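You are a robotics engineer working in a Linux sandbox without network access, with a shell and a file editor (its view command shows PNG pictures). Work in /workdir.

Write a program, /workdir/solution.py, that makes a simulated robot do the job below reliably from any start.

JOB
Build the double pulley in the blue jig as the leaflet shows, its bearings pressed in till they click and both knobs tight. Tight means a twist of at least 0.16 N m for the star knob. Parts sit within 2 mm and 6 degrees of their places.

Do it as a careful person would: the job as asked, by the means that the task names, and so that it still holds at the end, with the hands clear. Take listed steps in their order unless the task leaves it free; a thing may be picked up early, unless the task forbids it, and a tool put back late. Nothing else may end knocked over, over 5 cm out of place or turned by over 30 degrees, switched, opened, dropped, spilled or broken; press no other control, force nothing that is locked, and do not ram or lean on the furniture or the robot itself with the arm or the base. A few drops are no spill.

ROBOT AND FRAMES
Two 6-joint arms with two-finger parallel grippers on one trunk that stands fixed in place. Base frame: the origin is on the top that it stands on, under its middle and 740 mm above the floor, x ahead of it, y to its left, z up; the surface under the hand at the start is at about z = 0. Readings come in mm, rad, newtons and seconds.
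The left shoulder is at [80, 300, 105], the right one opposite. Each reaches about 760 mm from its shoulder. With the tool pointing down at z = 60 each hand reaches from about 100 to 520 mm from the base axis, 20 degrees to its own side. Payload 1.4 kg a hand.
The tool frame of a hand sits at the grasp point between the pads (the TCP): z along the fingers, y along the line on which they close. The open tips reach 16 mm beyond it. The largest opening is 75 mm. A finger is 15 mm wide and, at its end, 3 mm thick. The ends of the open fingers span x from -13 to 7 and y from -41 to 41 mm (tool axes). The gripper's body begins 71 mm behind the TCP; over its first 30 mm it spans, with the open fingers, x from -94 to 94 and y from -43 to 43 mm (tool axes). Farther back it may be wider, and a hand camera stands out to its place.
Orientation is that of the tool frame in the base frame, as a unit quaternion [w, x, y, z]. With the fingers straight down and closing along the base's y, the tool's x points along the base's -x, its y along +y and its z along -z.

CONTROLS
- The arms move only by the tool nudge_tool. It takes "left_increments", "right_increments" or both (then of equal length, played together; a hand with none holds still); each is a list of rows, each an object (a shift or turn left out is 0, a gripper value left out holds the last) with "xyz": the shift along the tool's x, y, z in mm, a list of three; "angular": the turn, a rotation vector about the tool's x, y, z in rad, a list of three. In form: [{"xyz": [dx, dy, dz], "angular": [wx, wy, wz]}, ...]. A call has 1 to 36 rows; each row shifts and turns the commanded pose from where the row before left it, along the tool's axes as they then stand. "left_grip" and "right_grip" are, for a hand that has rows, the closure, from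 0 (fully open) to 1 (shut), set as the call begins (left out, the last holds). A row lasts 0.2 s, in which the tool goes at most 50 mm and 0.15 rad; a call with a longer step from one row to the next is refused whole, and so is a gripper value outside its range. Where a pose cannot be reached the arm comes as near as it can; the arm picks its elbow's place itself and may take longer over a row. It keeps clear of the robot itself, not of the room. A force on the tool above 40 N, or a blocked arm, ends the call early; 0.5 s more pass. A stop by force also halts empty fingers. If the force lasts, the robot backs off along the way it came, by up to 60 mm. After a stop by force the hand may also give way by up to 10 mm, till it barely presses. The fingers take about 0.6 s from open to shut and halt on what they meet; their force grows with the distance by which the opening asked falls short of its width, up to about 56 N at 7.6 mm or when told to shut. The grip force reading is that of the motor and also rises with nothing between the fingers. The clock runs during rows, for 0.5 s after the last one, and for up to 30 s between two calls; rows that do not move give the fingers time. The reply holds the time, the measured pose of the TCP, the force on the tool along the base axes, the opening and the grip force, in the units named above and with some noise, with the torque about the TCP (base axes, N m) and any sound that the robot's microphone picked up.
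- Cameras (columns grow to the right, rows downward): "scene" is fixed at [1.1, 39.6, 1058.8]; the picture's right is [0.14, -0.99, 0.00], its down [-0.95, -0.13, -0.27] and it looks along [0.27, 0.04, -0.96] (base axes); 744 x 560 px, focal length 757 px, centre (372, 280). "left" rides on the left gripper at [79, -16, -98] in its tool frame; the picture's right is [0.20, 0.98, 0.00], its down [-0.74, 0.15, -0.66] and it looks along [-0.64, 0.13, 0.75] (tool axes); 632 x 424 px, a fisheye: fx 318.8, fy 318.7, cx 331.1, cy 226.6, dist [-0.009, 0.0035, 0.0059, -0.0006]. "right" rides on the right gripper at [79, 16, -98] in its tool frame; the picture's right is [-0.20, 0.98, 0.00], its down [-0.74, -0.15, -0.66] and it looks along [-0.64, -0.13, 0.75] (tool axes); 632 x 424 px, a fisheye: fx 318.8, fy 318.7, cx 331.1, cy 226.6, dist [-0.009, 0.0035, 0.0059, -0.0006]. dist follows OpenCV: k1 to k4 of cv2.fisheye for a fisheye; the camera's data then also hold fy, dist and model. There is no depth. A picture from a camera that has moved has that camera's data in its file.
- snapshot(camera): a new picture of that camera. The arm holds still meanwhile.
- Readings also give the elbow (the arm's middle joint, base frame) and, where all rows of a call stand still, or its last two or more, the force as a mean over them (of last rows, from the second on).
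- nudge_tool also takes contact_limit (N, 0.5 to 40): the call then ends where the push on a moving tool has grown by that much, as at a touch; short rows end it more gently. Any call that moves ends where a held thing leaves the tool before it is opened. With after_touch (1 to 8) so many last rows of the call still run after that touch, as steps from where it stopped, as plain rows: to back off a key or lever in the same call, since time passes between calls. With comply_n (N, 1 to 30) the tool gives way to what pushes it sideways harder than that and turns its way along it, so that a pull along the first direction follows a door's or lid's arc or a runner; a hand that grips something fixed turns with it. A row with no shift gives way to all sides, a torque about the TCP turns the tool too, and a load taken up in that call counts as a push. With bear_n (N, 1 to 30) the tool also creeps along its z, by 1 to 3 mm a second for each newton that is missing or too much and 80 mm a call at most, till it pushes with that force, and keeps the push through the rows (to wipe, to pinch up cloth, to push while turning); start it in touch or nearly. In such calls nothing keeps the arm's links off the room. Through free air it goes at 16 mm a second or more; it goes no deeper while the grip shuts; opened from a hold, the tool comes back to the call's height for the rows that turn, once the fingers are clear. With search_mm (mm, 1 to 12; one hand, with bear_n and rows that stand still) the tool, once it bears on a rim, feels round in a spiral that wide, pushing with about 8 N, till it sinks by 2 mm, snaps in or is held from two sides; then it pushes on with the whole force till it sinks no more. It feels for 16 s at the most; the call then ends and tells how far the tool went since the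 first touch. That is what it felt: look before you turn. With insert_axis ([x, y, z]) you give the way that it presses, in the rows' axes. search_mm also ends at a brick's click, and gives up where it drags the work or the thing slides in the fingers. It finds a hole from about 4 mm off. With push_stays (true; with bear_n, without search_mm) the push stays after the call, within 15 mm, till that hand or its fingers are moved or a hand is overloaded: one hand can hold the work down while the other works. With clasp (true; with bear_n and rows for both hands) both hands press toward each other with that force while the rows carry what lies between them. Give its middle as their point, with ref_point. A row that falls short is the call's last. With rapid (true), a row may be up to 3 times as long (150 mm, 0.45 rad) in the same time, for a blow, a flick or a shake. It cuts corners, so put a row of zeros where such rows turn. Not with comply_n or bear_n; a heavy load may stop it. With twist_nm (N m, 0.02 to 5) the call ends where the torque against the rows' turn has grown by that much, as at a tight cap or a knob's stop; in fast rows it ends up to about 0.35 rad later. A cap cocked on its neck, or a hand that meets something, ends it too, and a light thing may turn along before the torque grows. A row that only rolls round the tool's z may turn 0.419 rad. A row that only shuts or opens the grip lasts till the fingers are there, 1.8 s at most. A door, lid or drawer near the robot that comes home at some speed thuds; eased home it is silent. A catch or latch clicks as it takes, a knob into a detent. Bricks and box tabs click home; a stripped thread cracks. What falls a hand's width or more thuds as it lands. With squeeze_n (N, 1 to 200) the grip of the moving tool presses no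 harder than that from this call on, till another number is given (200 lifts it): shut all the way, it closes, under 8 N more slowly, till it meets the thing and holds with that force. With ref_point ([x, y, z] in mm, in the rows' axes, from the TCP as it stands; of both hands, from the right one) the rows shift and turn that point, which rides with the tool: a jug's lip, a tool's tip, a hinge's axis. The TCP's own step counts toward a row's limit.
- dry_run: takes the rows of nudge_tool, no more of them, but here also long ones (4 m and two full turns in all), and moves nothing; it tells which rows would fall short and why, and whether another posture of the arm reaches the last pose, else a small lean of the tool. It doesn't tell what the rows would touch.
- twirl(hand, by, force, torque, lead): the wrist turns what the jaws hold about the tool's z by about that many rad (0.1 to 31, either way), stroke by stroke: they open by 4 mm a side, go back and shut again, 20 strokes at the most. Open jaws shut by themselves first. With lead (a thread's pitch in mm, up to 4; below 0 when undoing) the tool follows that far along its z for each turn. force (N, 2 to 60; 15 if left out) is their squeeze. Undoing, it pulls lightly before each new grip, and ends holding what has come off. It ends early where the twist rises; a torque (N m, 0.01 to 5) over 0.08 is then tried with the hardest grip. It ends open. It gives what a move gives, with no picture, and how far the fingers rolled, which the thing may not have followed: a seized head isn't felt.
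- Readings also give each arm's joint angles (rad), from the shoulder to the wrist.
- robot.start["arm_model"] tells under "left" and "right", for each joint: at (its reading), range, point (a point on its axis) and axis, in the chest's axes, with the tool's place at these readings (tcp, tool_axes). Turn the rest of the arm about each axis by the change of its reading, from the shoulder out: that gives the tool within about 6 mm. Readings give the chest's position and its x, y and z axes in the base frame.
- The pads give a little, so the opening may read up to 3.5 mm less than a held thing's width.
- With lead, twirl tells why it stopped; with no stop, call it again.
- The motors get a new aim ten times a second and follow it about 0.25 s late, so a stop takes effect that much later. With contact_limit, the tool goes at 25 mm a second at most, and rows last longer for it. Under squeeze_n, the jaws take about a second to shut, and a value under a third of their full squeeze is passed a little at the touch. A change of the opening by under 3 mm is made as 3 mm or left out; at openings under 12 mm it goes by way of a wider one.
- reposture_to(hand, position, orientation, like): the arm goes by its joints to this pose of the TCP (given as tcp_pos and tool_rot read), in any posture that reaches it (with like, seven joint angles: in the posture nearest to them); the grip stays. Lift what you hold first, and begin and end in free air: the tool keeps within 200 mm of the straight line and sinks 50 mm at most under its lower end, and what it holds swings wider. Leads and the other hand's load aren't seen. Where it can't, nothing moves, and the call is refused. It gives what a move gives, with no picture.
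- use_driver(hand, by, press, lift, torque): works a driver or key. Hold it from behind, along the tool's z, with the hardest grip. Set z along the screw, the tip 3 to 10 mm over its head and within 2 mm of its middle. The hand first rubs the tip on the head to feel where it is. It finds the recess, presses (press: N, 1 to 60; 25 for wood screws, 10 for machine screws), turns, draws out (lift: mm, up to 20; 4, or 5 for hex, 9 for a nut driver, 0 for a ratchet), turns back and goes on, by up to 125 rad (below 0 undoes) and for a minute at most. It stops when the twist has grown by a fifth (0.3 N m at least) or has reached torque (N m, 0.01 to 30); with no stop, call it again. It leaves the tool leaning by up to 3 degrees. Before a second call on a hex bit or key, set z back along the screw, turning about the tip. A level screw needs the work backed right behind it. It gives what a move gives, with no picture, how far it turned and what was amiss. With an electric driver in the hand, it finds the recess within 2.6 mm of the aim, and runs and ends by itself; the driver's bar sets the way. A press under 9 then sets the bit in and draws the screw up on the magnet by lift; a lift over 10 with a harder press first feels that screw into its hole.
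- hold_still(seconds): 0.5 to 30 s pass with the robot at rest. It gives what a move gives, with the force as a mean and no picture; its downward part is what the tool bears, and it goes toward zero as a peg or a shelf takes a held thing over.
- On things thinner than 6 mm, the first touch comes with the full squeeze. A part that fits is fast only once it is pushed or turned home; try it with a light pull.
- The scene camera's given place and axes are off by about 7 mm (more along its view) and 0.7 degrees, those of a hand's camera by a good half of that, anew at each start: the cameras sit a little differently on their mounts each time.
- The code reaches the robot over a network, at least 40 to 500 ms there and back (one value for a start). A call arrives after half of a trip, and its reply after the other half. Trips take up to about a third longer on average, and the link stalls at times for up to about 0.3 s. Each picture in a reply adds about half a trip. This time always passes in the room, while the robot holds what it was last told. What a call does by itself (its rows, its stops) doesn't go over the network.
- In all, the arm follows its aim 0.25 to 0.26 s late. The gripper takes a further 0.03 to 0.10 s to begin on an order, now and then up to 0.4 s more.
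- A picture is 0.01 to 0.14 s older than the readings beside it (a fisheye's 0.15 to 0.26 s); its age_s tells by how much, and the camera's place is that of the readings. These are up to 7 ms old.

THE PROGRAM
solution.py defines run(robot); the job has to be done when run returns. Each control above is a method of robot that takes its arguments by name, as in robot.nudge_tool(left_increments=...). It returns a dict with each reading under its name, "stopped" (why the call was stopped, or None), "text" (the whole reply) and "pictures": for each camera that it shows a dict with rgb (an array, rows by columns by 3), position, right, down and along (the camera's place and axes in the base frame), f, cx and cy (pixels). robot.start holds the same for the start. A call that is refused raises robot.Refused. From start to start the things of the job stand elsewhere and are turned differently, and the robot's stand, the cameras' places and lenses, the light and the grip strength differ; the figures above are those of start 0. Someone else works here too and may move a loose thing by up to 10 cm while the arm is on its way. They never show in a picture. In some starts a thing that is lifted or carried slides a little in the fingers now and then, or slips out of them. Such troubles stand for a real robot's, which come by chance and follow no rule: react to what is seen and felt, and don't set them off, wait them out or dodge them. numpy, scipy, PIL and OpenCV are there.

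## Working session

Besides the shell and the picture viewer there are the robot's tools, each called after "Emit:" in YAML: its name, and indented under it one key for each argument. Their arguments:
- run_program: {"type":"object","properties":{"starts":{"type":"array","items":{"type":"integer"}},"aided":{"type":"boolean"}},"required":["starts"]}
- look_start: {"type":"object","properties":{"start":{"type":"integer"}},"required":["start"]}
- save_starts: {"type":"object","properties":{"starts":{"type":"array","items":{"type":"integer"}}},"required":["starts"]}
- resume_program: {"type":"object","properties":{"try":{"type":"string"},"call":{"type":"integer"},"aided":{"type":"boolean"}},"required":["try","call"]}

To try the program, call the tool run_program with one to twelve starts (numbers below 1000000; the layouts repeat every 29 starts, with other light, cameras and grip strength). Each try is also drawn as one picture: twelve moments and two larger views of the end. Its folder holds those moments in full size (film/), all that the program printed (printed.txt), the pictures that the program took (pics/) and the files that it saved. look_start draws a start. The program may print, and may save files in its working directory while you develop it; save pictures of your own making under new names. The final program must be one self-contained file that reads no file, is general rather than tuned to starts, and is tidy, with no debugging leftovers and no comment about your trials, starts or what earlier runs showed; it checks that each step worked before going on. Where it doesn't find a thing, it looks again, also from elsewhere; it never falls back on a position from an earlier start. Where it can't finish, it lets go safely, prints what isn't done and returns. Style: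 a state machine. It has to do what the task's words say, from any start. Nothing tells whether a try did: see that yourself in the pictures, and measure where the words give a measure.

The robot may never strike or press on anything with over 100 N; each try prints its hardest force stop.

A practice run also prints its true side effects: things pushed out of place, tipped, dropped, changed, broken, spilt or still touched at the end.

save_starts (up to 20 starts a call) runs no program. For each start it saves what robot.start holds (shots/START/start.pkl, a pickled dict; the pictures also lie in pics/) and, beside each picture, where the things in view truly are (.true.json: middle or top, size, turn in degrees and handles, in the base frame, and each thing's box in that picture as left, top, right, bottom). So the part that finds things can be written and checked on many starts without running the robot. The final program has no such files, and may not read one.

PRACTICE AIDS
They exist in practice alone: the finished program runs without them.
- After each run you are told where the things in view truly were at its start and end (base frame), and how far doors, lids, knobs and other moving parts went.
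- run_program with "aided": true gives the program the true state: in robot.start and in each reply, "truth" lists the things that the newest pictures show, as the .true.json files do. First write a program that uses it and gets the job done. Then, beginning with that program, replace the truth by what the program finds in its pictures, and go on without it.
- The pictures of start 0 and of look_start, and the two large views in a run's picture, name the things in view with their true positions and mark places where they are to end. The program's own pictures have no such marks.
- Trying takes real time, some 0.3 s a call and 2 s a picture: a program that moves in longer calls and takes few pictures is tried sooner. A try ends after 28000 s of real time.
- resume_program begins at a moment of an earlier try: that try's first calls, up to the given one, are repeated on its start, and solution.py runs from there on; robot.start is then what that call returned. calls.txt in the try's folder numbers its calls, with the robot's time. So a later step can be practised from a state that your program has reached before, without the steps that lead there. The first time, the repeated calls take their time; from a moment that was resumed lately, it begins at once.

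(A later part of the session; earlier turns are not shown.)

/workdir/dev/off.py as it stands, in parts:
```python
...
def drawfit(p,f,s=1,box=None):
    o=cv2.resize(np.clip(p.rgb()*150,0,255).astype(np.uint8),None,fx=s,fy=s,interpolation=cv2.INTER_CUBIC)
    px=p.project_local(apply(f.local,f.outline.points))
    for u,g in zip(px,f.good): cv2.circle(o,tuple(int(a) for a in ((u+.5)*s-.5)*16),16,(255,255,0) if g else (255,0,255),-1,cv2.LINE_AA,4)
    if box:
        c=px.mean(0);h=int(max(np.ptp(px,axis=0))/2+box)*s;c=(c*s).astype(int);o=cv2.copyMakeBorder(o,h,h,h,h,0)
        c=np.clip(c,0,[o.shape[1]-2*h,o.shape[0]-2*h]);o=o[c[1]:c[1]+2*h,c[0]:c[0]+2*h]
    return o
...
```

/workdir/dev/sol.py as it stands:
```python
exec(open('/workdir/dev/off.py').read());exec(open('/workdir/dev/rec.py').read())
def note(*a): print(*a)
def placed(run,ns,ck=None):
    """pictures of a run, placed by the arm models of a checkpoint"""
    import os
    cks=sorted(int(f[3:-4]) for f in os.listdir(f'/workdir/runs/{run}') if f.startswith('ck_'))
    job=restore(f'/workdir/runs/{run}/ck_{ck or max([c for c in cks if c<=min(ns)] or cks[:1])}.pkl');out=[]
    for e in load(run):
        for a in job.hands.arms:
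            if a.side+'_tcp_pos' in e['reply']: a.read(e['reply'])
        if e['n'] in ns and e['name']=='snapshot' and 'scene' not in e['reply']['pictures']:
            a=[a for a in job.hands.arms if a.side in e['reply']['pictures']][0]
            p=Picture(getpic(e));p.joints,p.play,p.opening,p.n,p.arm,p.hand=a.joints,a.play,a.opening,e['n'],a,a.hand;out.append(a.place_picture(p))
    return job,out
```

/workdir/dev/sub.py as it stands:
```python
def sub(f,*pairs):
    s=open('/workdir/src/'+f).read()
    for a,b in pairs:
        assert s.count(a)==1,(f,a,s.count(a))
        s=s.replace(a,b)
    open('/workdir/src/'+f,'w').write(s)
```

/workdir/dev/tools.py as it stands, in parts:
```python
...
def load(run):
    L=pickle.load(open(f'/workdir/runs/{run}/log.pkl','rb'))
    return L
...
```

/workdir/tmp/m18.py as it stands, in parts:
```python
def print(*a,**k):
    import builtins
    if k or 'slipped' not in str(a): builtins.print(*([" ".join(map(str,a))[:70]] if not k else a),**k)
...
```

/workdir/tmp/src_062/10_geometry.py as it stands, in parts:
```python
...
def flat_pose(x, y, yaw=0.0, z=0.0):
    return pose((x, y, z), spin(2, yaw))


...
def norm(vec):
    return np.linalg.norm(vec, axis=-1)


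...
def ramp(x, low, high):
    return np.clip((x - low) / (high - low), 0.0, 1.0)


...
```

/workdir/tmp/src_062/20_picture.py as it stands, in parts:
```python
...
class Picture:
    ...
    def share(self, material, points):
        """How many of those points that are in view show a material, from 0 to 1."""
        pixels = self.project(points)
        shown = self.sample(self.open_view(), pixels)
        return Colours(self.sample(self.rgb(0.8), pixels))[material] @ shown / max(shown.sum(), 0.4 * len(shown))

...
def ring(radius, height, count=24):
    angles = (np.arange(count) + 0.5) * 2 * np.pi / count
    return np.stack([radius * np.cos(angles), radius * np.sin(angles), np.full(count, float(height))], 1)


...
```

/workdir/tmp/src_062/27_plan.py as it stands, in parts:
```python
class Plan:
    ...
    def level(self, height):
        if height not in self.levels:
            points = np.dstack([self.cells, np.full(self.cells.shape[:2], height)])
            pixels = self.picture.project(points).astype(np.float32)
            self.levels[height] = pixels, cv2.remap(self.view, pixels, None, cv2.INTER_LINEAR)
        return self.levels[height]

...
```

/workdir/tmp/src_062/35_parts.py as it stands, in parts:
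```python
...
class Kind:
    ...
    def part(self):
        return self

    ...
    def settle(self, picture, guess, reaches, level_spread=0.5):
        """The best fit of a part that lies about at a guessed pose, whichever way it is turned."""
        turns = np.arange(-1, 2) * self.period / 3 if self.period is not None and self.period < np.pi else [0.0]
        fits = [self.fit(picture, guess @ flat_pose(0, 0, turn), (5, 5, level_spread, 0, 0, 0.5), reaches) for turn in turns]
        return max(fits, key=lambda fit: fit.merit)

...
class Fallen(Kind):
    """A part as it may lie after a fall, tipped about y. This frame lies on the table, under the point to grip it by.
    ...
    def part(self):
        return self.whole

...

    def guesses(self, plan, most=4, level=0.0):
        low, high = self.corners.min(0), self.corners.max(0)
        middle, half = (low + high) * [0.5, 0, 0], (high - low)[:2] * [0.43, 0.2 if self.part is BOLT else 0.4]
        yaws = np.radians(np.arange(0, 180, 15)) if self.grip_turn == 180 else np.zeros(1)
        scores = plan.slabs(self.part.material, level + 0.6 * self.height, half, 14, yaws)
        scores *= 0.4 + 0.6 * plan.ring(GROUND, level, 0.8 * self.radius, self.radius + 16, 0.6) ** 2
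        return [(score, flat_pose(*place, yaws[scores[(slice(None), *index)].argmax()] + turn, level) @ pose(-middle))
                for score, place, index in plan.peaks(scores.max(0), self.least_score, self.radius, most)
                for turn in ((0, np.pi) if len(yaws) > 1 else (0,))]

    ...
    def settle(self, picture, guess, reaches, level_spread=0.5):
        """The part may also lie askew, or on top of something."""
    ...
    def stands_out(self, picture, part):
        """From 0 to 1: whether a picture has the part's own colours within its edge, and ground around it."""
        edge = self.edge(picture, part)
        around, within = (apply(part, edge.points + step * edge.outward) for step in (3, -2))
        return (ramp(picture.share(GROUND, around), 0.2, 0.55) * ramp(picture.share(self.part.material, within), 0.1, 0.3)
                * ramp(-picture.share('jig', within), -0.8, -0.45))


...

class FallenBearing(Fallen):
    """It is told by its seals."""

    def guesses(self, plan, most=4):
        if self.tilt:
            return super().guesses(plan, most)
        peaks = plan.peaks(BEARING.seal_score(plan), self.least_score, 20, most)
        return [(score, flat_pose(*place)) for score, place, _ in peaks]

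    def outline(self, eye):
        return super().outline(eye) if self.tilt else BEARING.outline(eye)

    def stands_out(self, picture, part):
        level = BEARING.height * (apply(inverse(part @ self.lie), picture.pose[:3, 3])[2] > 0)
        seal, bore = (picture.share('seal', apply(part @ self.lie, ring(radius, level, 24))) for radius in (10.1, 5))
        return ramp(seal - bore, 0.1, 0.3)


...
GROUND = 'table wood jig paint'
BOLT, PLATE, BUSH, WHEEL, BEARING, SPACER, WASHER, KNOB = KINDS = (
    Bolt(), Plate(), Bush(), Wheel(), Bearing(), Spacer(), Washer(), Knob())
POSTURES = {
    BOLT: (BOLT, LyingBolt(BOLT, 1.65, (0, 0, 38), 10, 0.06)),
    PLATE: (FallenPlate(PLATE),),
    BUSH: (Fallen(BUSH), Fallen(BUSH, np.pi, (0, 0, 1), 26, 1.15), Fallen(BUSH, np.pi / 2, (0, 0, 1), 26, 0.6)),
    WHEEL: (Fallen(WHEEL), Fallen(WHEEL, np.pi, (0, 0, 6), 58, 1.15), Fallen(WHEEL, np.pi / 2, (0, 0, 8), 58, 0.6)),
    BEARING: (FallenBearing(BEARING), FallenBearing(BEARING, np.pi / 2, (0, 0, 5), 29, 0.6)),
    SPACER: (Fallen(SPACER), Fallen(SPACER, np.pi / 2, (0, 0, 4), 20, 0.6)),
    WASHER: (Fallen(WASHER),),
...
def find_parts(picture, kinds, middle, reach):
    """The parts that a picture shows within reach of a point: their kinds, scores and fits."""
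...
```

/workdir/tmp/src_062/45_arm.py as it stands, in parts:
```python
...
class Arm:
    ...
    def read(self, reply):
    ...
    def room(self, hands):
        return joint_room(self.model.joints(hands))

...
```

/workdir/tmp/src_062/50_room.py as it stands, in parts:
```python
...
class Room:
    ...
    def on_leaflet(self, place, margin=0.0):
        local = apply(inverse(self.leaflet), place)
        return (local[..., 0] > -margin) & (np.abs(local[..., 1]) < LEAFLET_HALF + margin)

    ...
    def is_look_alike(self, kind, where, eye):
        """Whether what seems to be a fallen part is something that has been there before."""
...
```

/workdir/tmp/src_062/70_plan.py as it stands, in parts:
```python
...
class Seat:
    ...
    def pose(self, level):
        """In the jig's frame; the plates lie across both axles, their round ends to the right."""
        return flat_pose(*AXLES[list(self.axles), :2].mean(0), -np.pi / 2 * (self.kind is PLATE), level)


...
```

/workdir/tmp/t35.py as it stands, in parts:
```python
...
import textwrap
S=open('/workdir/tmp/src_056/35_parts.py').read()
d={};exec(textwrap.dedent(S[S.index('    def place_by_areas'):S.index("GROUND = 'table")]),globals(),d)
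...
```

```bash
cd /workdir && cat dev/off.py | head -40; cat dev/sub.py; cat tmp/m11.py; ls runs | tail -20; grep -l "DROP spacer" runs/*/*.txt 2>/dev/null | head -30; cat tmp/n.sh
```

```text
exec(open('/workdir/dev/tools.py').read())
exec(src())
def note(*a): pass
def tag(**k): pass
def readpose(r,side):
    w,x,y,z=r[side+'_tool_rot'];return pose(r[side+'_tcp_pos'],Rotation.from_quat([x,y,z,w]).as_matrix())
def views(run):
    L=load(run);st=L[0]['reply'];out=[];last=st;prev=st
    mount={s:inverse(readpose(st,s))@Picture(getpic(L[0],s)).pose for s in SIDES}
    for e in L[1:]:
        if e['name']!='snapshot': last=e['reply'];continue
        s=e['kw']['camera']
        if s=='scene': continue
        p=Picture(getpic(e));p.side=s;p.tags=e['tags'];p.n=e['n'];p.rep=last;p.read=p.pose.copy();p.mount=mount[s];p.truth=e['reply'].get('truth')
        p.joints=backward(s,p.pose@inverse(mount[s]));out.append(p)
    return out,st
def drawfit(p,f,s=1,box=None):
    o=cv2.resize(np.clip(p.rgb()*150,0,255).astype(np.uint8),None,fx=s,fy=s,interpolation=cv2.INTER_CUBIC)
    px=p.project_local(apply(f.local,f.outline.points))
    for u,g in zip(px,f.good): cv2.circle(o,tuple(int(a) for a in ((u+.5)*s-.5)*16),16,(255,255,0) if g else (255,0,255),-1,cv2.LINE_AA,4)
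    if box:
        c=px.mean(0);h=int(max(np.ptp(px,axis=0))/2+box)*s;c=(c*s).astype(int);o=cv2.copyMakeBorder(o,h,h,h,h,0)
        c=np.clip(c,0,[o.shape[1]-2*h,o.shape[0]-2*h]);o=o[c[1]:c[1]+2*h,c[0]:c[0]+2*h]
    return o
def hands(V):
    M={}
    for s in SIDES:
        P=[p for p in V if p.side==s]
        F=[fit_fingers(p,p.mount,75) for p in P[:5]]
        M[s]=pose(-np.median([f.x for f in F if f.share>.5],0))@P[0].mount
        for p in P: p.opening=p.rep[s+'_gripper_width'];hide_fingers(p,M[s],p.opening);p.hand=M[s]
    return M
RUNS=('005_start4','005_start10','005_start13','005_start20')
def calibrated(run,only=None):
    V,st=views(run);M=hands(V);jig=None;models={}
    for s in SIDES:
        m=models[s]=ArmModel(s,M[s]);prev=None;play=np.zeros(2)
        P=[p for p in V if p.side==s]
        for p in P:
            if prev is not None:
def sub(f,*pairs):
    s=open('/workdir/src/'+f).read()
    for a,b in pairs:
        assert s.count(a)==1,(f,a,s.count(a))
        s=s.replace(a,b)
    open('/workdir/src/'+f,'w').write(s)
def run(robot):
    global REC
    watchdog(3000);robot=REC=Recorder(robot,int(RESUME[1]) if RESUME else 0)
    try:
        job=restore(f'/workdir/runs/{RESUME[0]}/ck_{RESUME[1]}.pkl')
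        job.__dict__.setdefault('drags',0);[(a.__dict__.setdefault('barred',np.zeros((0,6))),a.model.__dict__.setdefault('base_yaw',0.)) for a in job.hands.arms]
        if not hasattr(job,'filled'):
            key=lambda s:(s.kind.name,s.axles,s.level)
            old={key(s) for ss in job.steps for s in ss}
            job.steps=leaflet_steps();job.filled=[s for ss in job.steps for s in ss if key(s) not in old];job.hidden=False
        job.MOST_SETBACKS=job.setbacks+5;job.MOST_ATTEMPTS=job.attempts+15
        left=[int(RESUME[2])];old_=Job.seated
        def seated(self):
            s=old_(self);left[0]-=1
            return s if left[0] else None
        Job.seated=seated
        job.run(getattr(job,RESUME[3]) if RESUME[3:] else job.choose)
    except BaseException: print(_tb.format_exc()[-600:],flush=True)
    robot.save()
061_start359
061_start360
062_start361
062_start362
062_start363
062_start364
062_start365
062_start366
062_start367
062_start368
062_start369
062_start370
062_start371
062_start372
063_start373
063_start374
063_start375
063_start376
063_start377
063_start378
runs/025_start121/notes.txt
runs/026_start116/notes.txt
runs/026_start122/notes.txt
runs/026_start129/notes.txt
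runs/033_start178/notes.txt
runs/033_start183/notes.txt
runs/063_start374/notes.txt
runs/063_start375/notes.txt
runs/063_start376/notes.txt
runs/063_start377/notes.txt
runs/063_start378/notes.txt
#!/bin/bash
# n.sh run from to [pattern]
awk -v a=$2 -v b=$3 '{n=substr($1,2)+0; if(n>=a&&n<=b) print}' /workdir/runs/$1/notes.txt | grep -v -E '\] (>>|CHECKPOINT|fly)|nudge_tool stops so far|snapshot stops so far' | grep -E "${4:-.}" | sed -E 's/^\[([0-9]+) [0-9]+s [0-9]+\]/\1/; s/ +/ /g; s/\[ /[/g; s/(\.[0-9])[0-9]/\1/g' | cut -c1-${W:-150}
```

```bash
cd /workdir && grep -h "DROP spacer" runs/063_start37*/notes.txt | cut -c1-220; for r in 374 375 376 377 378; do echo == $r; grep -E "DROP spacer|DO .*spacer|DO .*plate" runs/063_start$r/notes.txt | cut -c1-130; done; cat dev/rec.py | head -80
```

```text
[572 898s 1014] DROP spacer [350.04 151.24  91.47] <338,152 z38-47 y109 t0> <368,-24 z0-8 y-83 t0>
[586 978s 1095] DROP spacer [ 300.45 -198.21   89.99] <263,-133 z-1-21 y-149 t90> <328,-135 z39-47 y59 t0>
[582 855s 975] DROP spacer [309.52  20.41  88.53] <328,-15 z39-47 y130 t0> <268,21 z0-8 y-12 t180>
[604 864s 993] DROP spacer [293.51  34.07  89.23] <341,-191 z0-8 y0 t0> <306,30 z19-27 y-53 t180>
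[555 779s 930] DROP spacer [336.65  50.19  91.  ] <482,-235 z0-8 y130 t0> <341,54 z38-47 y55 t180>
== 374
[137 216s 214] DO side plate left 0.2 False [276.68 487.09] 0.0 pitch 0.0
[556 876s 993] DO spacer on the left left 0.0 False [202.53 162.29] 0.0 pitch 0.0
[572 898s 1014] DROP spacer [350.04 151.24  91.47] <338,152 z38-47 y109 t0> <368,-24 z0-8 y-83 t0>
[587 914s 1035] DO spacer on the right left 0.0 False [382.44 -23.81] 0.0 pitch 0.0
[616 949s 1092] DO side plate left 0.24 False [192.63 454.19] 0.0 pitch 0.0
== 375
[187 368s 340] DO side plate right 1.45 False [357.85 168.6 ] 0.0 pitch 0.5
[541 908s 1016] DO spacer on the left right 0.0 False [ 376.39 -362.39] 0.0 pitch 0.0
[570 951s 1073] DO spacer on the right right 0.0 False [ 366.5  -418.52] 0.0 pitch 0.0
[586 978s 1095] DROP spacer [ 300.45 -198.21   89.99] <263,-133 z-1-21 y-149 t90> <328,-135 z39-47 y59 t0>
[597 998s 1116] DO spacer on the right right 2.7 False [ 243.53 -123.28] 1.57 pitch 0.4
[599 1002s 1121] DO spacer on the right right 8.42 False [ 243.79 -122.02] 1.57 pitch 0.3
[607 1021s 1143] DO spacer on the right right 3.01 False [ 244.79 -123.21] 1.57 pitch 0.3
[618 1042s 1159] DO spacer on the right left 8.42 False [ 243.54 -121.84] 1.57 pitch 0.3
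[621 1054s 1170] DO spacer on the right right 15.88 False [ 270.7  -175.18] 1.57 pitch 0.2
[624 1063s 1179] DO spacer on the right right 8.74 False [ 244.4  -123.76] 1.57 pitch 0.15
[644 1098s 1206] DO spacer on the right right 1.5 False [ 217.15 -117.42] 1.57 pitch 0.3
[646 1106s 1214] DO spacer on the right right 0.15 False [ 240.46 -118.43] 0.0 pitch 0.1
[687 1168s 1304] DO side plate right 2.11 False [284.71 224.09] 0.0 pitch 0.5
== 376
[149 236s 242] DO side plate left 0.65 False [324.5  381.75] 0.0 pitch 0.0
[538 796s 901] DO spacer on the right right 0.0 False [ 356.17 -139.59] 0.0 pitch 0.0
[565 828s 951] DO spacer on the left right 0.08 False [ 427.89 -245.74] 0.0 pitch 0.0
[582 855s 975] DROP spacer [309.52  20.41  88.53] <328,-15 z39-47 y130 t0> <268,21 z0-8 y-12 t180>
[607 887s 1011] DO spacer on the left left 0.43 False [262.6   19.34] 0.0 pitch 0.0
[637 929s 1065] DO side plate left 2.5 True [237.95 405.15] 0.0 pitch 0.0
[658 966s 1102] DO side plate right 0.05 False [ 140. -120.] 0.0 pitch 0.1
== 377
[170 250s 261] DO side plate left 0.25 False [233.47 340.75] 0.0 pitch 0.1
[587 835s 968] DO spacer on the left left 0.0 False [179.46 -76.31] 0.0 pitch 0.0
[604 864s 993] DROP spacer [293.51  34.07  89.23] <341,-191 z0-8 y0 t0> <306,30 z19-27 y-53 t180>
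[616 889s 1016] DO spacer on the right right 1.4 False [292.05  30.36] 0.0 pitch 0.0
[618 896s 1024] DO spacer on the left left 1.45 False [289.37  28.88] 0.0 pitch 0.1
[621 909s 1036] DO spacer on the left left 7.6 False [291.79  20.04] 0.0 pitch 0.2
[651 948s 1127] DO spacer on the right right 0.0 False [ 312.8  -193.19] 0.0 pitch 0.0
[680 984s 1182] DO side plate left 0.05 False [322.86 324.43] 0.0 pitch 0.1
== 378
[153 254s 253] DO side plate left 0.2 False [307.44 289.43] 0.0 pitch 0.0
[538 751s 906] DO spacer on the left left 0.0 False [ 69.99 -65.82] 0.0 pitch 0.0
[555 779s 930] DROP spacer [336.65  50.19  91.  ] <482,-235 z0-8 y130 t0> <341,54 z38-47 y55 t180>
[566 799s 951] DO spacer on the left right 7.85 False [312.78 -57.12] 0.0 pitch 0.3
[569 810s 962] DO spacer on the right left 1.45 False [338.23  47.76] 0.0 pitch 0.1
[581 844s 996] DO spacer on the right right 0.0 False [ 471.92 -244.18] 0.0 pitch 0.0
[667 1010s 1190] DO spacer on the left left 12.44 False [102.76 386.69] 1.57 pitch 0.1
[674 1026s 1207] DO spacer on the left left 11.44 False [ 94.03 384.77] 1.57 pitch 0.45
[685 1046s 1230] DO spacer on the left left 10.2 False [ 87.87 385.91] 0.0 pitch 0.0
[689 1056s 1238] DO spacer on the left left 12.81 False [ 97.36 384.96] 1.57 pitch 0.0
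[700 1078s 1254] DO spacer on the left left 15.08 False [ 93.54 387.32] 1.57 pitch 0.0
[704 1082s 1260] DO spacer on the left left 23.9 False [ 83.02 380.47] 1.57 pitch 0.1
[708 1093s 1269] DO spacer on the left left 10.2 False [ 88.55 220.59] 0.0 pitch 0.0
[712 1104s 1279] DO spacer on the left left 29.44 False [ 92.94 270.14] 1.57 pitch 0.3
# development only: records every call
import pickle as _pk, time as _tm, traceback as _tb, os as _os
class Recorder:
    def __init__(s,robot,n=0):
        s._r=robot;s.Refused=robot.Refused;s.start=robot.start;s.log=[];s.notes=open('notes.txt','w');s.n=n;s.truth=None;s.t0=_tm.time();s.t=0
        s._add('start',{},robot.start)
    def __reduce__(s): return (int,())
    def _add(s,name,kw,r):
        r2={k:v for k,v in r.items() if k!='pictures'};r2['pictures']={}
        for c,p in r['pictures'].items():
            r2['pictures'][c]={k:v for k,v in p.items() if k!='rgb'};r2['pictures'][c]['png']=cv2.imencode('.jpg',p['rgb'],[cv2.IMWRITE_JPEG_QUALITY,97,cv2.IMWRITE_JPEG_SAMPLING_FACTOR,cv2.IMWRITE_JPEG_SAMPLING_FACTOR_444])[1]
        s.t=r.get('t',s.t)
        if r.get('truth'): s.truth=r['truth']
        s.log.append(dict(n=s.n,name=name,kw=kw,reply=r2,tags={}))
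    def tag(s,**kw): s.log[-1]['tags'].update(kw)
    def note(s,*a):
        with np.printoptions(precision=2,suppress=True,linewidth=200): print(f'[{s.n} {s.t:.0f}s {_tm.time()-s.t0:.0f}]',*[round(float(x),2) if isinstance(x,(float,np.floating)) else x for x in a],file=s.notes,flush=True)
    def __getattr__(s,name):
        f=getattr(s._r,name)
        def call(**kw):
            s.n+=1
            try: r=f(**kw)
            except s.Refused as e: s.note('REFUSED',name,e);raise
            s._add(name,kw,r)
            extra=[l for l in r['text'].split('\n') if not l.startswith(('t:','left_','right_','chest','taken')) and 'joints allow' not in l and 'stops so far' not in l]
            if extra: s.note('  robot:',name,' | '.join(extra).split('; the commanded')[0].replace('the force on the tool changed by as much as was asked','contact'))
            return r
        return call
    def save(s): _pk.dump(s.log,open('log.pkl','wb'))
REC=None
def note(*a):
    if REC: REC.note(*a)
def tag(**kw):
    if REC: REC.tag(**kw)
def watchdog(seconds):
    import threading,os,signal
    def late(*a): raise KeyboardInterrupt('watchdog')
    try: signal.signal(signal.SIGALRM,late);signal.alarm(int(seconds))
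    except Exception: pass
    t=threading.Timer(seconds+60,lambda:os._exit(3));t.daemon=True;t.start()
class _P(_pk.Pickler):
    def persistent_id(s,o):
        if isinstance(o,Kind): return 'kind:'+o.name if o in KINDS else 'posture:%s,%d'%(o.name,POSTURES[o.part].index(o))
        if isinstance(o,type) and globals().get(o.__name__) is o: return 'class:'+o.__name__
        if o is REC: return 'robot:'
class _U(_pk.Unpickler):
    def persistent_load(s,i):
        k,n=i.split(':')
        if k=='posture': return POSTURES[{x.name:x for x in KINDS}[n[:-2]]][int(n[-1])]
        return {x.name:x for x in KINDS}[n] if k=='kind' else globals()[n] if k=='class' else REC
def checkpoint(job,label):
    import gzip
    if REC and job.looks<6:
        with gzip.open(f'ck_{REC.n}.pkl','wb',1) as f: _P(f).dump(job)
        note('CHECKPOINT',label)
def restore(path):
    import gzip
    return _U(gzip.open(path,'rb')).load()
def truths(*names,near=None):
    T=[t for t in ((REC.truth or []) if REC else []) if t['name'] in names]
    if near is not None: T=sorted(T,key=lambda t:norm(np.subtract(t['centre'],near)))[:1]
    return ' '.join('<%d,%d z%d-%d y%d t%d>'%(*t['centre'][:2],*t['foot_top_z'],t['yaw'],t['tilt']) for t in T)
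def align_note(arm,seat,jig,level,known):
    if not (REC and REC.truth): return
    at=(jig@seat.pose(level))[:3,3]
    P=sorted([t for t in REC.truth if t['name']==seat.kind.name],key=lambda t:norm(np.subtract(t['centre'],at)*[1,1,3]))
    B=sorted([t for t in REC.truth if t['name']==BOLT.name],key=lambda t:norm(np.subtract(t['centre'],at)[:2]))[:len(seat.axles)]
    if P and len(B)==len(seat.axles) and seat.kind is not BOLT:
        d=np.subtract(P[0]['centre'],np.mean([b['centre'] for b in B],0))-known;h=arm.hand[:3,:2]*[[1],[1],[0]]
        note('ALIGN',seat.kind.name.split()[-1],*(d@(h/norm(h.T))),np.mean(P[0]['foot_top_z'])-seat.kind.height/2-level-known[2],float(np.arccos(-arm.hand[2,2])))
```

```bash
cd /workdir && W=190 tmp/n.sh 063_start378 555 582 '.' | head -70; sed -n '/def look_at/,/def /p' src/*.py
```

```text
555 SETBACK the spacer slipped out of the left hand 
555 DROP spacer [336.6 50.1 91. ] <482,-235 z0-8 y130 t0> <341,54 z38-47 y55 t180>
558 jig [24 24 24 16] 88 [-0.2 -0.5 0.2] [-0.0 0.2 0.0]
558 SEATED? spacer on the left 0.2 [0.3 -1.2 2.9] <341,54 z38-47 y55 t180>
560 jig [24 15 0 19] 58 [-0.2 -0.9 0.7] [-0.0 0.1 -0.0]
560 SEATED? spacer on the left 0.0 [-0.0 0.2 10.4] <341,54 z38-47 y55 t180>
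562 jig [24 24 11 13] 72 [-1.3 -1.4 0.0] [-0.0 0.0 -0.1]
562 SEATED? spacer on the left 0.0 [0.4 0.3 9.3] <341,54 z38-47 y55 t180>
562 fallen spacer 0.0 [312.7 -57.1 1.8 ] 1.0 0.6 0.4 0.2 <341,54 z38-47 y55 t180>
564 jig [24 24 7 14] 69 [-0.7 -0.7 0.1] [-0.0 0.1 -0.0]
564 SEATED? ball bearing on the left 0.8 [-0.1 0.9 -0.7] <328,65 z29-39 y-128 t0>
566 jig [6 18 24 23] 71 [-0.5 -0.9 0.4] [-0.1 -0.0 -0.0]
566 SEATED? ball bearing on the right 0.8 [0.2 -0.1 0.8] <328,-14 z29-39 y-74 t0>
566 DO spacer on the left right 7.8 False [312.7 -57.1] 0.0 pitch 0.3
569 look_at spacer 0.0 [2.1 7.4 -0.6]
569 fallen spacer 0.0 [338.2 47.7 37.6 ] 1.0 0.6 0.6 0.3 <341,54 z38-47 y55 t180>
569 DO spacer on the right left 1.4 False [338.2 47.7] 0.0 pitch 0.1
572 look_at spacer 0.5 [0.0 0.3 2.0]
581 DO spacer on the right right 0.0 False [471.9 -244.1] 0.0 pitch 0.0
    def look_at(self, picture, thing, reaches, level_spread, least_share):
        """Sets a loose part's pose by a picture; False if it isn't there."""
        fit = thing.kind.settle(picture, thing.pose, reaches, level_spread)
        tag(fit=fit.local, kind=thing.kind.name, cam=picture.pose)
        note('look_at', thing.kind.name, fit.share, fit.pose[:3, 3] - thing.pose[:3, 3])
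        if fit.share >= least_share:
            thing.pose = fit.pose
        return fit.share >= least_share

    def look_in_hand(self, arm, picture, spread):
```

```bash
cd /workdir && grep -n "WHEEL_TOP\|COLLAR_TOP\|JIG_TOP" src/*.py | head -5; sed -n '/^def leaflet_steps/,/^class\|^def [a-k]/p' src/70_plan.py | head -30
cat > tmp/t37.py <<'E'
exec(open('/workdir/dev/sol.py').read())
import sys
def note(*a): pass
for run,a,b,true in (('063_start378',556,720,(341,54,38)),('063_start377',605,625,(306,30,19)),('063_start376',583,612,(268,21,0)),('063_start375',587,630,(263,-133,0))):
    ns=[e['n'] for e in load(run) if a<=e['n']<=b and e['name']=='snapshot' and 'scene' not in e['reply']['pictures']]
    import os
    ck=min(int(f[3:-4]) for f in os.listdir(f'/workdir/runs/{run}') if f.startswith('ck_') and int(f[3:-4])>=a)
    job,ps=placed(run,ns,ck);room=job.room
    place=room.jig[:3,3]
    print('==',run,len(ps),room.fallen.keys())
    for p in ps:
        if norm(p.pose[:2,3]-place[:2])>300: continue
        F=[(k,s,f) for k,s,f in find_parts(p,POSTURES[SPACER],place,170) if not room.is_look_alike(k,f.pose,p.pose[:3,3]) and not room.on_leaflet(f.pose[:3,3],8) and norm(f.local[:3,3])<400]
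        print(p.n,[(round(k.tilt),round(s,2),f.pose[:3,3].round().astype(int).tolist(),round(f.share,2)) for k,s,f in F])
E
time python3 tmp/t37.py > tmp/t37_old.txt 2>&1; sed 's/np.float64//g' tmp/t37_old.txt | cut -c1-200
```

```text
src/30_jig.py:6:JIG_TOP = 8.1
src/30_jig.py:7:COLLAR_TOP = 14.4
src/30_jig.py:9:JIG_CORNERS = np.array([[x * JIG_HALF[0], y * JIG_HALF[1], JIG_TOP] for x, y in ((1, 1), (-1, 1), (-1, -1), (1, -1))])
src/30_jig.py:21:        drop = JIG_TOP * UP * (slope > 0)
src/30_jig.py:27:            middle, along = axle + 15.0 * outward + COLLAR_TOP * UP, 5 * np.cross(UP, outward)
def leaflet_steps():
    steps = ((BOLT, 10.0, 16.4), (PLATE, 16.4, BOLT_TOP), (BUSH, 19.4, BOLT_TOP), (WHEEL, 22.4, BOLT_TOP, 28.4),
             (BEARING, 28.5, BOLT_TOP), (SPACER, 38.5, BOLT_TOP), (PLATE, 46.5, BOLT_TOP), (WASHER, 49.5, BOLT_TOP),
             (KNOB, 52.5, BOLT_TOP))
    return [[Seat(kind, axles, level, catches) for axles in ([(0, 1)] if kind is PLATE else [(0,), (1,)])]
            for kind, level, *catches in steps]


class Move:
== 063_start378 41 dict_keys([<__main__.Spacer object at 0x7f5cc1755400>])
558 []
560 []
562 [(0, 0.3, [314, -58, 0], (0.6))]
564 []
566 []
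569 [(0, 0.31, [338, 48, 38], (0.75))]
572 []
575 []
578 []
581 []
596 []
609 []
612 []
625 []
628 []
640 []
661 []
== 063_start377 9 dict_keys([<__main__.Spacer object at 0x7f5cc1755400>])
607 [(0, 0.32, [291, 28, 20], (0.95))]
609 [(0, 0.32, [292, 30, 22], (0.97))]
611 [(0, 0.35, [296, 21, 10], (0.92))]
613 [(0, 0.29, [288, 17, 5], (0.76))]
616 []
618 [(0, 0.4, [289, 29, 19], (0.84))]
621 []
623 [(0, 0.31, [291, 28, 21], (0.97))]
625 [(0, 0.4, [292, 29, 17], (0.9))]
== 063_start376 7 dict_keys([<__main__.Spacer object at 0x7f5cc1755400>])
585 [(0, 0.62, [262, 23, 1], (1.0))]
589 [(0, 0.42, [263, 20, 0], (1.0))]
602 [(0, 0.49, [261, 21, 1], (1.0))]
604 [(0, 0.36, [262, 19, 0], (0.87))]
607 [(0, 0.36, [263, 19, 0], (0.76))]
609 [(0, 0.33, [263, 19, 0], (1.0))]
611 [(0, 0.47, [264, 20, 0], (0.67))]
== 063_start375 14 dict_keys([<__main__.Spacer object at 0x7f5cc1755400>])
589 [(2, 0.88, [244, -123, 0], (0.71))]
591 []
593 [(2, 0.58, [243, -124, 0], (0.63))]
595 [(2, 0.38, [244, -119, 0], (0.67))]
597 []
599 [(2, 0.74, [244, -122, 0], (0.68))]
601 []
604 []
607 [(2, 0.93, [245, -123, 0], (0.91))]
609 [(2, 0.93, [243, -124, 0], (0.68))]
611 []
621 []
624 [(2, 0.91, [244, -124, 0], (0.82))]
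626 [(2, 0.9, [244, -123, 0], (0.74))]
real	0m34.125s
user	0m32.677s
sys	0m1.600s
```

```bash
cd /workdir && python3 - <<'E'
exec(open('dev/sub.py').read())
sub('35_parts.py',
("""    def guesses(self, plan, most=4, level=0.0):
        low, high""","""    def ground(self, level):
        \"\"\"The materials that show round the part when it lies at a level.\"\"\"
        return GROUND

    def guesses(self, plan, most=4, level=0.0):
        low, high"""),
("0.6 * plan.ring(GROUND, level, 0.8","0.6 * plan.ring(self.ground(level), level, 0.8"),
("""        return (ramp(picture.share(GROUND, around), 0.2, 0.55) * ramp(picture.share(self.part.material, within), 0.1, 0.3)
                * ramp(-picture.share('jig', within), -0.8, -0.45))
""","""        return (ramp(picture.share(self.ground(part[2, 3]), around), 0.2, 0.55)
                * ramp(picture.share(self.part.material, within), 0.1, 0.3) * ramp(-picture.share('jig', within), -0.8, -0.45))
"""),
("""class FallenBearing(Fallen):""","""class FallenSpacer(Fallen):
    \"\"\"It may also have come to lie on a wheel.\"\"\"

    def ground(self, level):
        return GROUND + ' black seal' if level > 28 else GROUND

    def guesses(self, plan, most=4):
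        return super().guesses(plan, most) + super().guesses(plan, 3, 38.0)


class FallenBearing(Fallen):"""),
("SPACER: (Fallen(SPACER), Fallen(SPACER, np","SPACER: (FallenSpacer(SPACER), Fallen(SPACER, np"))
E
time python3 tmp/t37.py > tmp/t37_new.txt 2>&1; sed 's/np.float64//g' tmp/t37_new.txt | cut -c1-200
```

```text
== 063_start378 41 dict_keys([<__main__.Spacer object at 0x7fe4a7851550>])
558 []
560 [(0, 0.45, [339, 45, 40], (0.94)), (0, 0.46, [320, -2, 30], (0.6))]
562 [(0, 0.3, [314, -58, 0], (0.6))]
564 []
566 [(0, 0.32, [338, 45, 39], (0.95)), (0, 0.5, [310, -40, 39], (0.63))]
569 [(0, 0.46, [338, 47, 38], (1.0))]
572 [(0, 0.46, [306, -14, 41], (0.63))]
575 [(0, 0.53, [338, 47, 38], (0.92)), (0, 0.53, [302, -20, 38], (0.62))]
578 []
581 []
596 []
609 []
612 []
625 [(0, 0.53, [311, 40, 32], (0.67))]
628 [(0, 0.47, [338, 47, 38], (0.95))]
640 []
661 []
== 063_start377 9 dict_keys([<__main__.Spacer object at 0x7fe4a7851550>])
607 [(0, 0.61, [291, 28, 20], (0.97))]
609 [(0, 0.32, [292, 30, 22], (0.97))]
611 [(0, 0.56, [291, 28, 19], (0.92))]
613 [(0, 0.29, [288, 17, 5], (0.76))]
616 []
618 [(0, 0.4, [289, 29, 19], (0.84))]
621 [(0, 0.55, [291, 24, 17], (0.9))]
623 [(0, 0.55, [291, 28, 21], (0.97))]
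625 [(0, 0.67, [292, 29, 17], (0.9))]
== 063_start376 7 dict_keys([<__main__.Spacer object at 0x7fe4a7851550>])
585 [(0, 0.6, [262, 23, 1], (1.0))]
589 [(0, 0.42, [263, 20, 0], (1.0))]
602 [(0, 0.49, [261, 21, 1], (1.0))]
604 [(0, 0.36, [262, 19, 0], (0.87))]
607 [(0, 0.36, [263, 19, 0], (0.76))]
609 [(0, 0.33, [263, 19, 0], (1.0))]
611 [(0, 0.47, [264, 20, 0], (0.67))]
== 063_start375 14 dict_keys([<__main__.Spacer object at 0x7fe4a7851550>])
589 [(2, 0.88, [244, -123, 0], (0.71))]
591 []
593 [(2, 0.58, [243, -124, 0], (0.63))]
595 [(2, 0.38, [244, -119, 0], (0.67))]
597 [(0, 0.62, [245, -124, 9], (0.72))]
599 [(2, 0.74, [244, -122, 0], (0.68))]
601 []
604 []
607 [(2, 0.93, [245, -123, 0], (0.91))]
609 [(2, 0.93, [243, -124, 0], (0.68))]
611 []
621 []
624 [(2, 0.91, [244, -124, 0], (0.82))]
626 [(2, 0.9, [244, -123, 0], (0.74))]
real	0m43.206s
user	0m43.169s
sys	0m0.116s
```

```bash
cd /workdir && cat > tmp/t38.py <<'E'
exec(open('/workdir/dev/sol.py').read())
ims=[]
job,ps=placed('063_start378',[558,560,562,564,566,569,572,575,578,625,628,640],566);k=POSTURES[SPACER][0];at=flat_pose(338.2,47.7,0,37.6)
for p in ps:
    f=k.settle(p,at,(12,6,3,2),0.5)
    print(p.n,(f.pose[:3,3]-at[:3,3]).round(),round(f.pose[2,2],2),round(f.share,2),round(f.merit,2),'plain',round(k.stands_out(p,f.pose),2),job.room.is_look_alike(k,f.pose,p.pose[:3,3]))
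    ims.append(cv2.resize(drawfit(p,f,3,30),(300,300)))
cv2.imwrite('tmp/a.png',np.vstack([np.hstack(ims[i:i+4]) for i in (0,4,8)])[...,::-1])
E
python3 tmp/t38.py
```

```text
558 [ 1. -2.  0.] 1.0 0.94 0.77 plain 1.0 False
560 [ 0. -2.  2.] 1.0 0.94 0.83 plain 1.0 False
562 [-1. -0.  2.] 1.0 0.86 0.76 plain 1.0 True
564 [-1. -0.  2.] 1.0 0.9 0.71 plain 1.0 True
566 [ 0. -3.  2.] 1.0 0.94 0.84 plain 1.0 False
569 [-0. -0.  0.] 1.0 1.0 0.86 plain 1.0 False
572 [0. 0. 2.] 1.0 0.9 0.84 plain 1.0 True
575 [-0. -1. -0.] 1.0 0.92 0.79 plain 1.0 False
578 [ 0. -0. -0.] 1.0 0.0 0.0 plain 0.0 False
625 [-1. -2.  2.] 1.0 0.98 0.86 plain 1.0 False
628 [ 0. -0. -0.] 1.0 0.95 0.77 plain 1.0 False
640 [-1. -1. -0.] 1.0 0.94 0.77 plain 1.0 False
```

View /workdir/tmp/a.png

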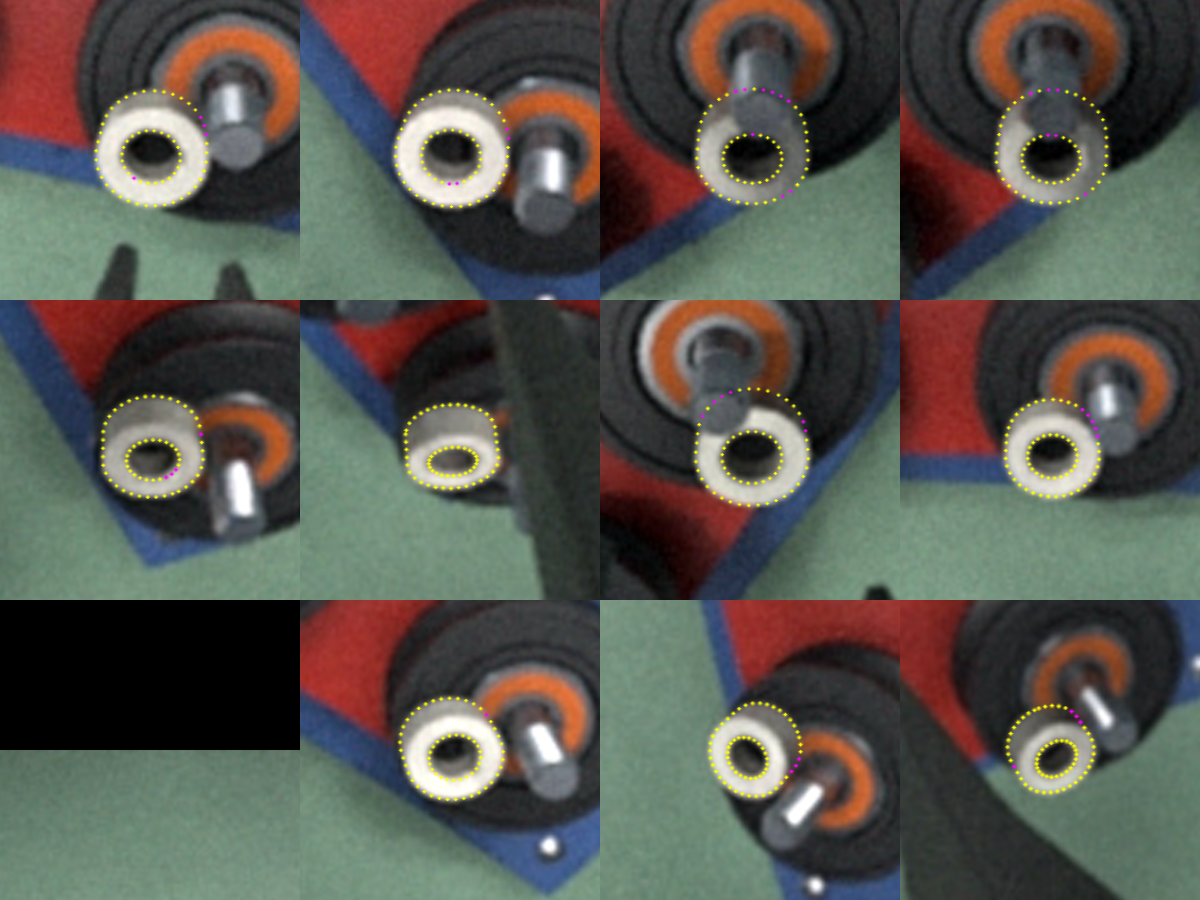

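```bash
cd /workdir && python3 - <<'E'
exec(open('dev/sub.py').read())
sub('35_parts.py',
("""    \"\"\"It may also have come to lie on a wheel.\"\"\"

    def ground(self, level):
        return GROUND + ' black seal' if level > 28 else GROUND

    def guesses(self, plan, most=4):
        return super().guesses(plan, most) + super().guesses(plan, 3, 38.0)
""","""    \"\"\"It may also have come to lie on a wheel; there it has to show more plainly.\"\"\"

    ON_WHEEL_ABOVE = 28.0

    def ground(self, level):
        return GROUND + ' black seal' if level > self.ON_WHEEL_ABOVE else GROUND

    def guesses(self, plan, most=4):
        return super().guesses(plan, most) + super().guesses(plan, 3, 38.0)

    def stands_out(self, picture, part):
        return super().stands_out(picture, part) * (0.8 if part[2, 3] > self.ON_WHEEL_ABOVE else 1.0)
"""))
E
python3 tmp/t37.py 2>&1 | sed 's/np.float64//g' | cut -c1-160 | head -18; ls runs/063_start378 | grep ck_ | sort -t_ -k2 -n | tr '\n' ' '; python3 build.py tmp/m11.py 063_start378 566 3; grep -E "^ *(565|566|567)\b" runs/063_start378/calls.txt | cut -c1-150
```

```text
== 063_start378 41 dict_keys([<__main__.Spacer object at 0x7fd128e55550>])
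558 []
560 [(0, 0.45, [339, 45, 40], (0.75))]
562 [(0, 0.3, [314, -58, 0], (0.6))]
564 []
566 [(0, 0.32, [338, 45, 39], (0.76))]
569 [(0, 0.46, [338, 47, 38], (0.8))]
572 []
575 [(0, 0.53, [338, 47, 38], (0.74))]
578 []
581 []
596 []
609 []
612 []
625 []
628 [(0, 0.47, [338, 47, 38], (0.76))]
640 []
661 []
ck_48.pkl ck_75.pkl ck_102.pkl ck_126.pkl ck_129.pkl ck_153.pkl ck_185.pkl ck_210.pkl ck_242.pkl ck_274.pkl ck_323.pkl ck_361.pkl ck_419.pkl ck_463.pkl ck_492.pkl ck_538.pkl ck_566.pkl ck_569.pkl ck_572.pkl ck_575.pkl ck_578.pkl ck_581.pkl ck_622.pkl ck_625.pkl ck_628.pkl ck_631.pkl ck_634.pkl ck_637.pkl ck_671.pkl ck_674.pkl ck_678.pkl ck_682.pkl ck_685.pkl ck_689.pkl ck_700.pkl ck_704.pkl ck_708.pkl ck_712.pkl 565 799.0 s nudge_tool
566 799.2 s snapshot
567 805.9 s nudge_tool
```

Emit:
resume_program:
  try: "063_start378"
  call: 566
  aided: true

```text
start 378: the program ran to its end; ended at 960 s after 100 calls; force stops 0; side effects: none; picture: runs/064_start378/film.png
truly, at the start (base frame, mm): side plate middle [306.0, 296.0, 18.0], turned -68.0 degrees; side plate middle [390.0, 330.0, 18.0], turned -68.0 degrees; axle bolt middle [379.0, -38.0, 26.0], turned 61.0 degrees; flanged bush middle [196.0, 208.0, 5.0], turned -122.0 degrees; pulley wheel middle [205.0, -325.0, 8.0], turned 41.0 degrees; spacer middle [482.0, -235.0, 4.0], turned 130.0 degrees; washer middle [253.0, -235.0, 17.0], turned -93.0 degrees; axle bolt middle [260.0, 6.0, 26.0], turned -178.0 degrees; flanged bush middle [464.0, 48.0, 5.0], turned -72.0 degrees; pulley wheel middle [382.0, -296.0, 8.0], turned -71.0 degrees; spacer middle [74.0, -61.0, 4.0], turned 41.0 degrees; washer middle [305.0, -238.0, 17.0], turned -93.0 degrees; ball bearing middle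 [306.0, -148.0, 5.0], turned -16.0 degrees; star knob middle [433.0, -76.0, 11.0], turned -73.0 degrees; ball bearing middle [293.0, 160.0, 5.0], turned -111.0 degrees; star knob middle [194.0, -19.0, 11.0], turned -80.0 degrees
truly, at the end (base frame, mm): side plate middle [328.0, 25.0, 18.0], turned -89.0 degrees; side plate middle [328.0, 25.0, 48.0], turned -90.0 degrees; axle bolt middle [328.0, -15.0, 36.0], turned -90.0 degrees; pulley wheel middle [327.0, 65.0, 30.0], turned 98.0 degrees; washer middle [253.0, -235.0, 17.0], turned -93.0 degrees; axle bolt middle [328.0, 65.0, 36.0], turned -150.0 degrees; pulley wheel middle [328.0, -14.0, 30.0], turned -119.0 degrees; washer middle [305.0, -238.0, 17.0], turned -93.0 degrees; star knob middle [433.0, -76.0, 11.0], turned -73.0 degrees; star knob middle [194.0, -19.0, 11.0], turned -80.0 degrees; washer pegs middle [279.0, -236.0, 10.0], turned -93.0 degrees; pulley leaflet middle [616.0, 35.0, 133.0], turned -92.0 degrees; plate rest middle [348.0, 313.0, 8.0], turned -68.0 degrees; hex key middle [548.0, -335.0, 3.0], turned -115.0 degrees; enamel mug middle [568.0, -505.0, 40.0], turned 50.0 degrees; tape measure middle [638.0, -305.0, 33.0], turned -70.0 degrees
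```

```bash
cd /workdir && W=150 tmp/n.sh 064_start378 566 700 'DO|SETBACK|DROP|SEATED' | head -20; python3 final.py && wc -l solution.py && python3 -m pyflakes solution.py 2>&1 | head; grep -n -E "note\(|tag\(|checkpoint|truth|_tb|open\(|pickle|REC\b|import " solution.py | head -20; awk '{ if (length($0)>m) m=length($0) } END {print m}' solution.py; python3 -c "import solution; print('ok')"; cp solution.py tmp/final_065.py; rm -rf tmp/src_065; cp -r src tmp/src_065; diff tmp/final_062.py solution.py; sed -n 1,40p solution.py
```

```text
566 DO spacer on the left right 7.8 False [312.7 -57.1] 0.0 pitch 0.3
569 DO spacer on the left left 7.8 False [338.5 49.7 ] 0.0 pitch 0.0
572 DO spacer on the left left 1.8 False [338.1 45.7 ] 0.0 pitch 0.0
574 DO spacer on the left left 8.0 False [342.0 41.5] 0.0 pitch 0.2
582 DO spacer on the left left 1.0 False [338.2 44.2] 0.0 pitch 0.0
610 SEATED? spacer on the left 0.5 [-0.4 0.1 -0.3] <328,65 z39-47 y54 t180>
610 DO spacer on the right right 0.0 False [471.9 -244.1] 0.0 pitch 0.0
639 SEATED? spacer on the right 0.5 [0.2 -0.1 0.5] <328,-14 z39-47 y129 t0>
639 DO side plate left 0.0 False [391.1 321.1] 0.0 pitch 0.0
666 SEATED? side plate 0.9 [0.0 0.3 -0.6] <328,25 z46-49 y-90 t0>
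lines 2759 longest 130 undefined []
unused []
2758 solution.py
python3.13: No module named pyflakes
9:from operator import itemgetter
10:from types import SimpleNamespace
12:import numpy as np
13:import cv2
14:from scipy.spatial import ConvexHull
15:from scipy.spatial.transform import Rotation
130
ok
952a953,956
>     def ground(self, level):
>         """The materials that show round the part when it lies at a level."""
>         return GROUND
> 
958c962
<         scores *= 0.4 + 0.6 * plan.ring(GROUND, level, 0.8 * self.radius, self.radius + 16, 0.6) ** 2
---
>         scores *= 0.4 + 0.6 * plan.ring(self.ground(level), level, 0.8 * self.radius, self.radius + 16, 0.6) ** 2
989,990c993,994
<         return (ramp(picture.share(GROUND, around), 0.2, 0.55) * ramp(picture.share(self.part.material, within), 0.1, 0.3)
<                 * ramp(-picture.share('jig', within), -0.8, -0.45))
---
>         return (ramp(picture.share(self.ground(part[2, 3]), around), 0.2, 0.55)
>                 * ramp(picture.share(self.part.material, within), 0.1, 0.3) * ramp(-picture.share('jig', within), -0.8, -0.45))
999a1004,1018
> class FallenSpacer(Fallen):
>     """It may also have come to lie on a wheel; there it has to show more plainly."""
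> 
>     ON_WHEEL_ABOVE = 28.0
> 
>     def ground(self, level):
>         return GROUND + ' black seal' if level > self.ON_WHEEL_ABOVE else GROUND
> 
>     def guesses(self, plan, most=4):
>         return super().guesses(plan, most) + super().guesses(plan, 3, 38.0)
> 
>     def stands_out(self, picture, part):
>         return super().stands_out(picture, part) * (0.8 if part[2, 3] > self.ON_WHEEL_ABOVE else 1.0)
> 
> 
1064c1083
<     SPACER: (Fallen(SPACER), Fallen(SPACER, np.pi / 2, (0, 0, 4), 20, 0.6)),
---
>     SPACER: (FallenSpacer(SPACER), Fallen(SPACER, np.pi / 2, (0, 0, 4), 20, 0.6)),
2470c2489
<         self.move = self.fitter = self.winder = self.seen = None
---
>         self.move = self.fitter = self.winder = self.seen = self.lost_at = None
2473d2491
<         self.lost_at = np.array([300.0, 0.0, 0.0])
2497c2515
<         self.after_setback = self.choose
---
>         self.after_setback, self.lost_at = self.choose, self.room.jig[:3, 3]
"""Builds the double pulley in the blue jig.

The hands' cameras find the jig, the parts and each arm's own errors. A state machine (Job) then follows the leaflet:
bolts, plate, bushes, wheels, bearings, spacers, plate, washers, knobs. Each part is looked at before the grip, in the
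hand and in its seat; the bearings are pressed till they click, and the knobs turned till the twist rises. A part that
has been moved or dropped is looked for again, and tipped upright if it has fallen over.
"""

from operator import itemgetter
from types import SimpleNamespace

import numpy as np
import cv2
from scipy.spatial import ConvexHull
from scipy.spatial.transform import Rotation

# ----------------------------------------------------------------------------
# Poses and kinematics. Lengths are in mm, angles in rad, poses are 4 x 4.
# ----------------------------------------------------------------------------

SIDES = {'left': 1.0, 'right': -1.0}
DOWN = np.diag([-1.0, 1.0, -1.0])
UP = np.array([0.0, 0.0, 1.0])
JOINT_LOW = np.array([-2.5, -1.536, -1.536, -3.1, -1.536, -2.059])
JOINT_HIGH = np.array([2.5, 2.059, 1.483, -0.035, 1.536, 2.059])
LINKS = np.array([[20, 0, 0], [0, 0, 264], [245, 0, 60], [0, 0, -74], [0, 0, 0], [-44, 0, -166.3]])
AXES = (2, 1, 1, 1, 0, 2)


def spin(axis, angle):
    """Rotation matrices about a coordinate axis, for one angle or many."""
    c, s = np.cos(angle), np.sin(angle)
    i, j = (axis + 1) % 3, (axis + 2) % 3
    rot = np.zeros(np.shape(angle) + (3, 3))
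    rot[..., axis, axis] = 1.0
    rot[..., i, i] = rot[..., j, j] = c
    rot[..., j, i], rot[..., i, j] = s, -s
    return rot
```

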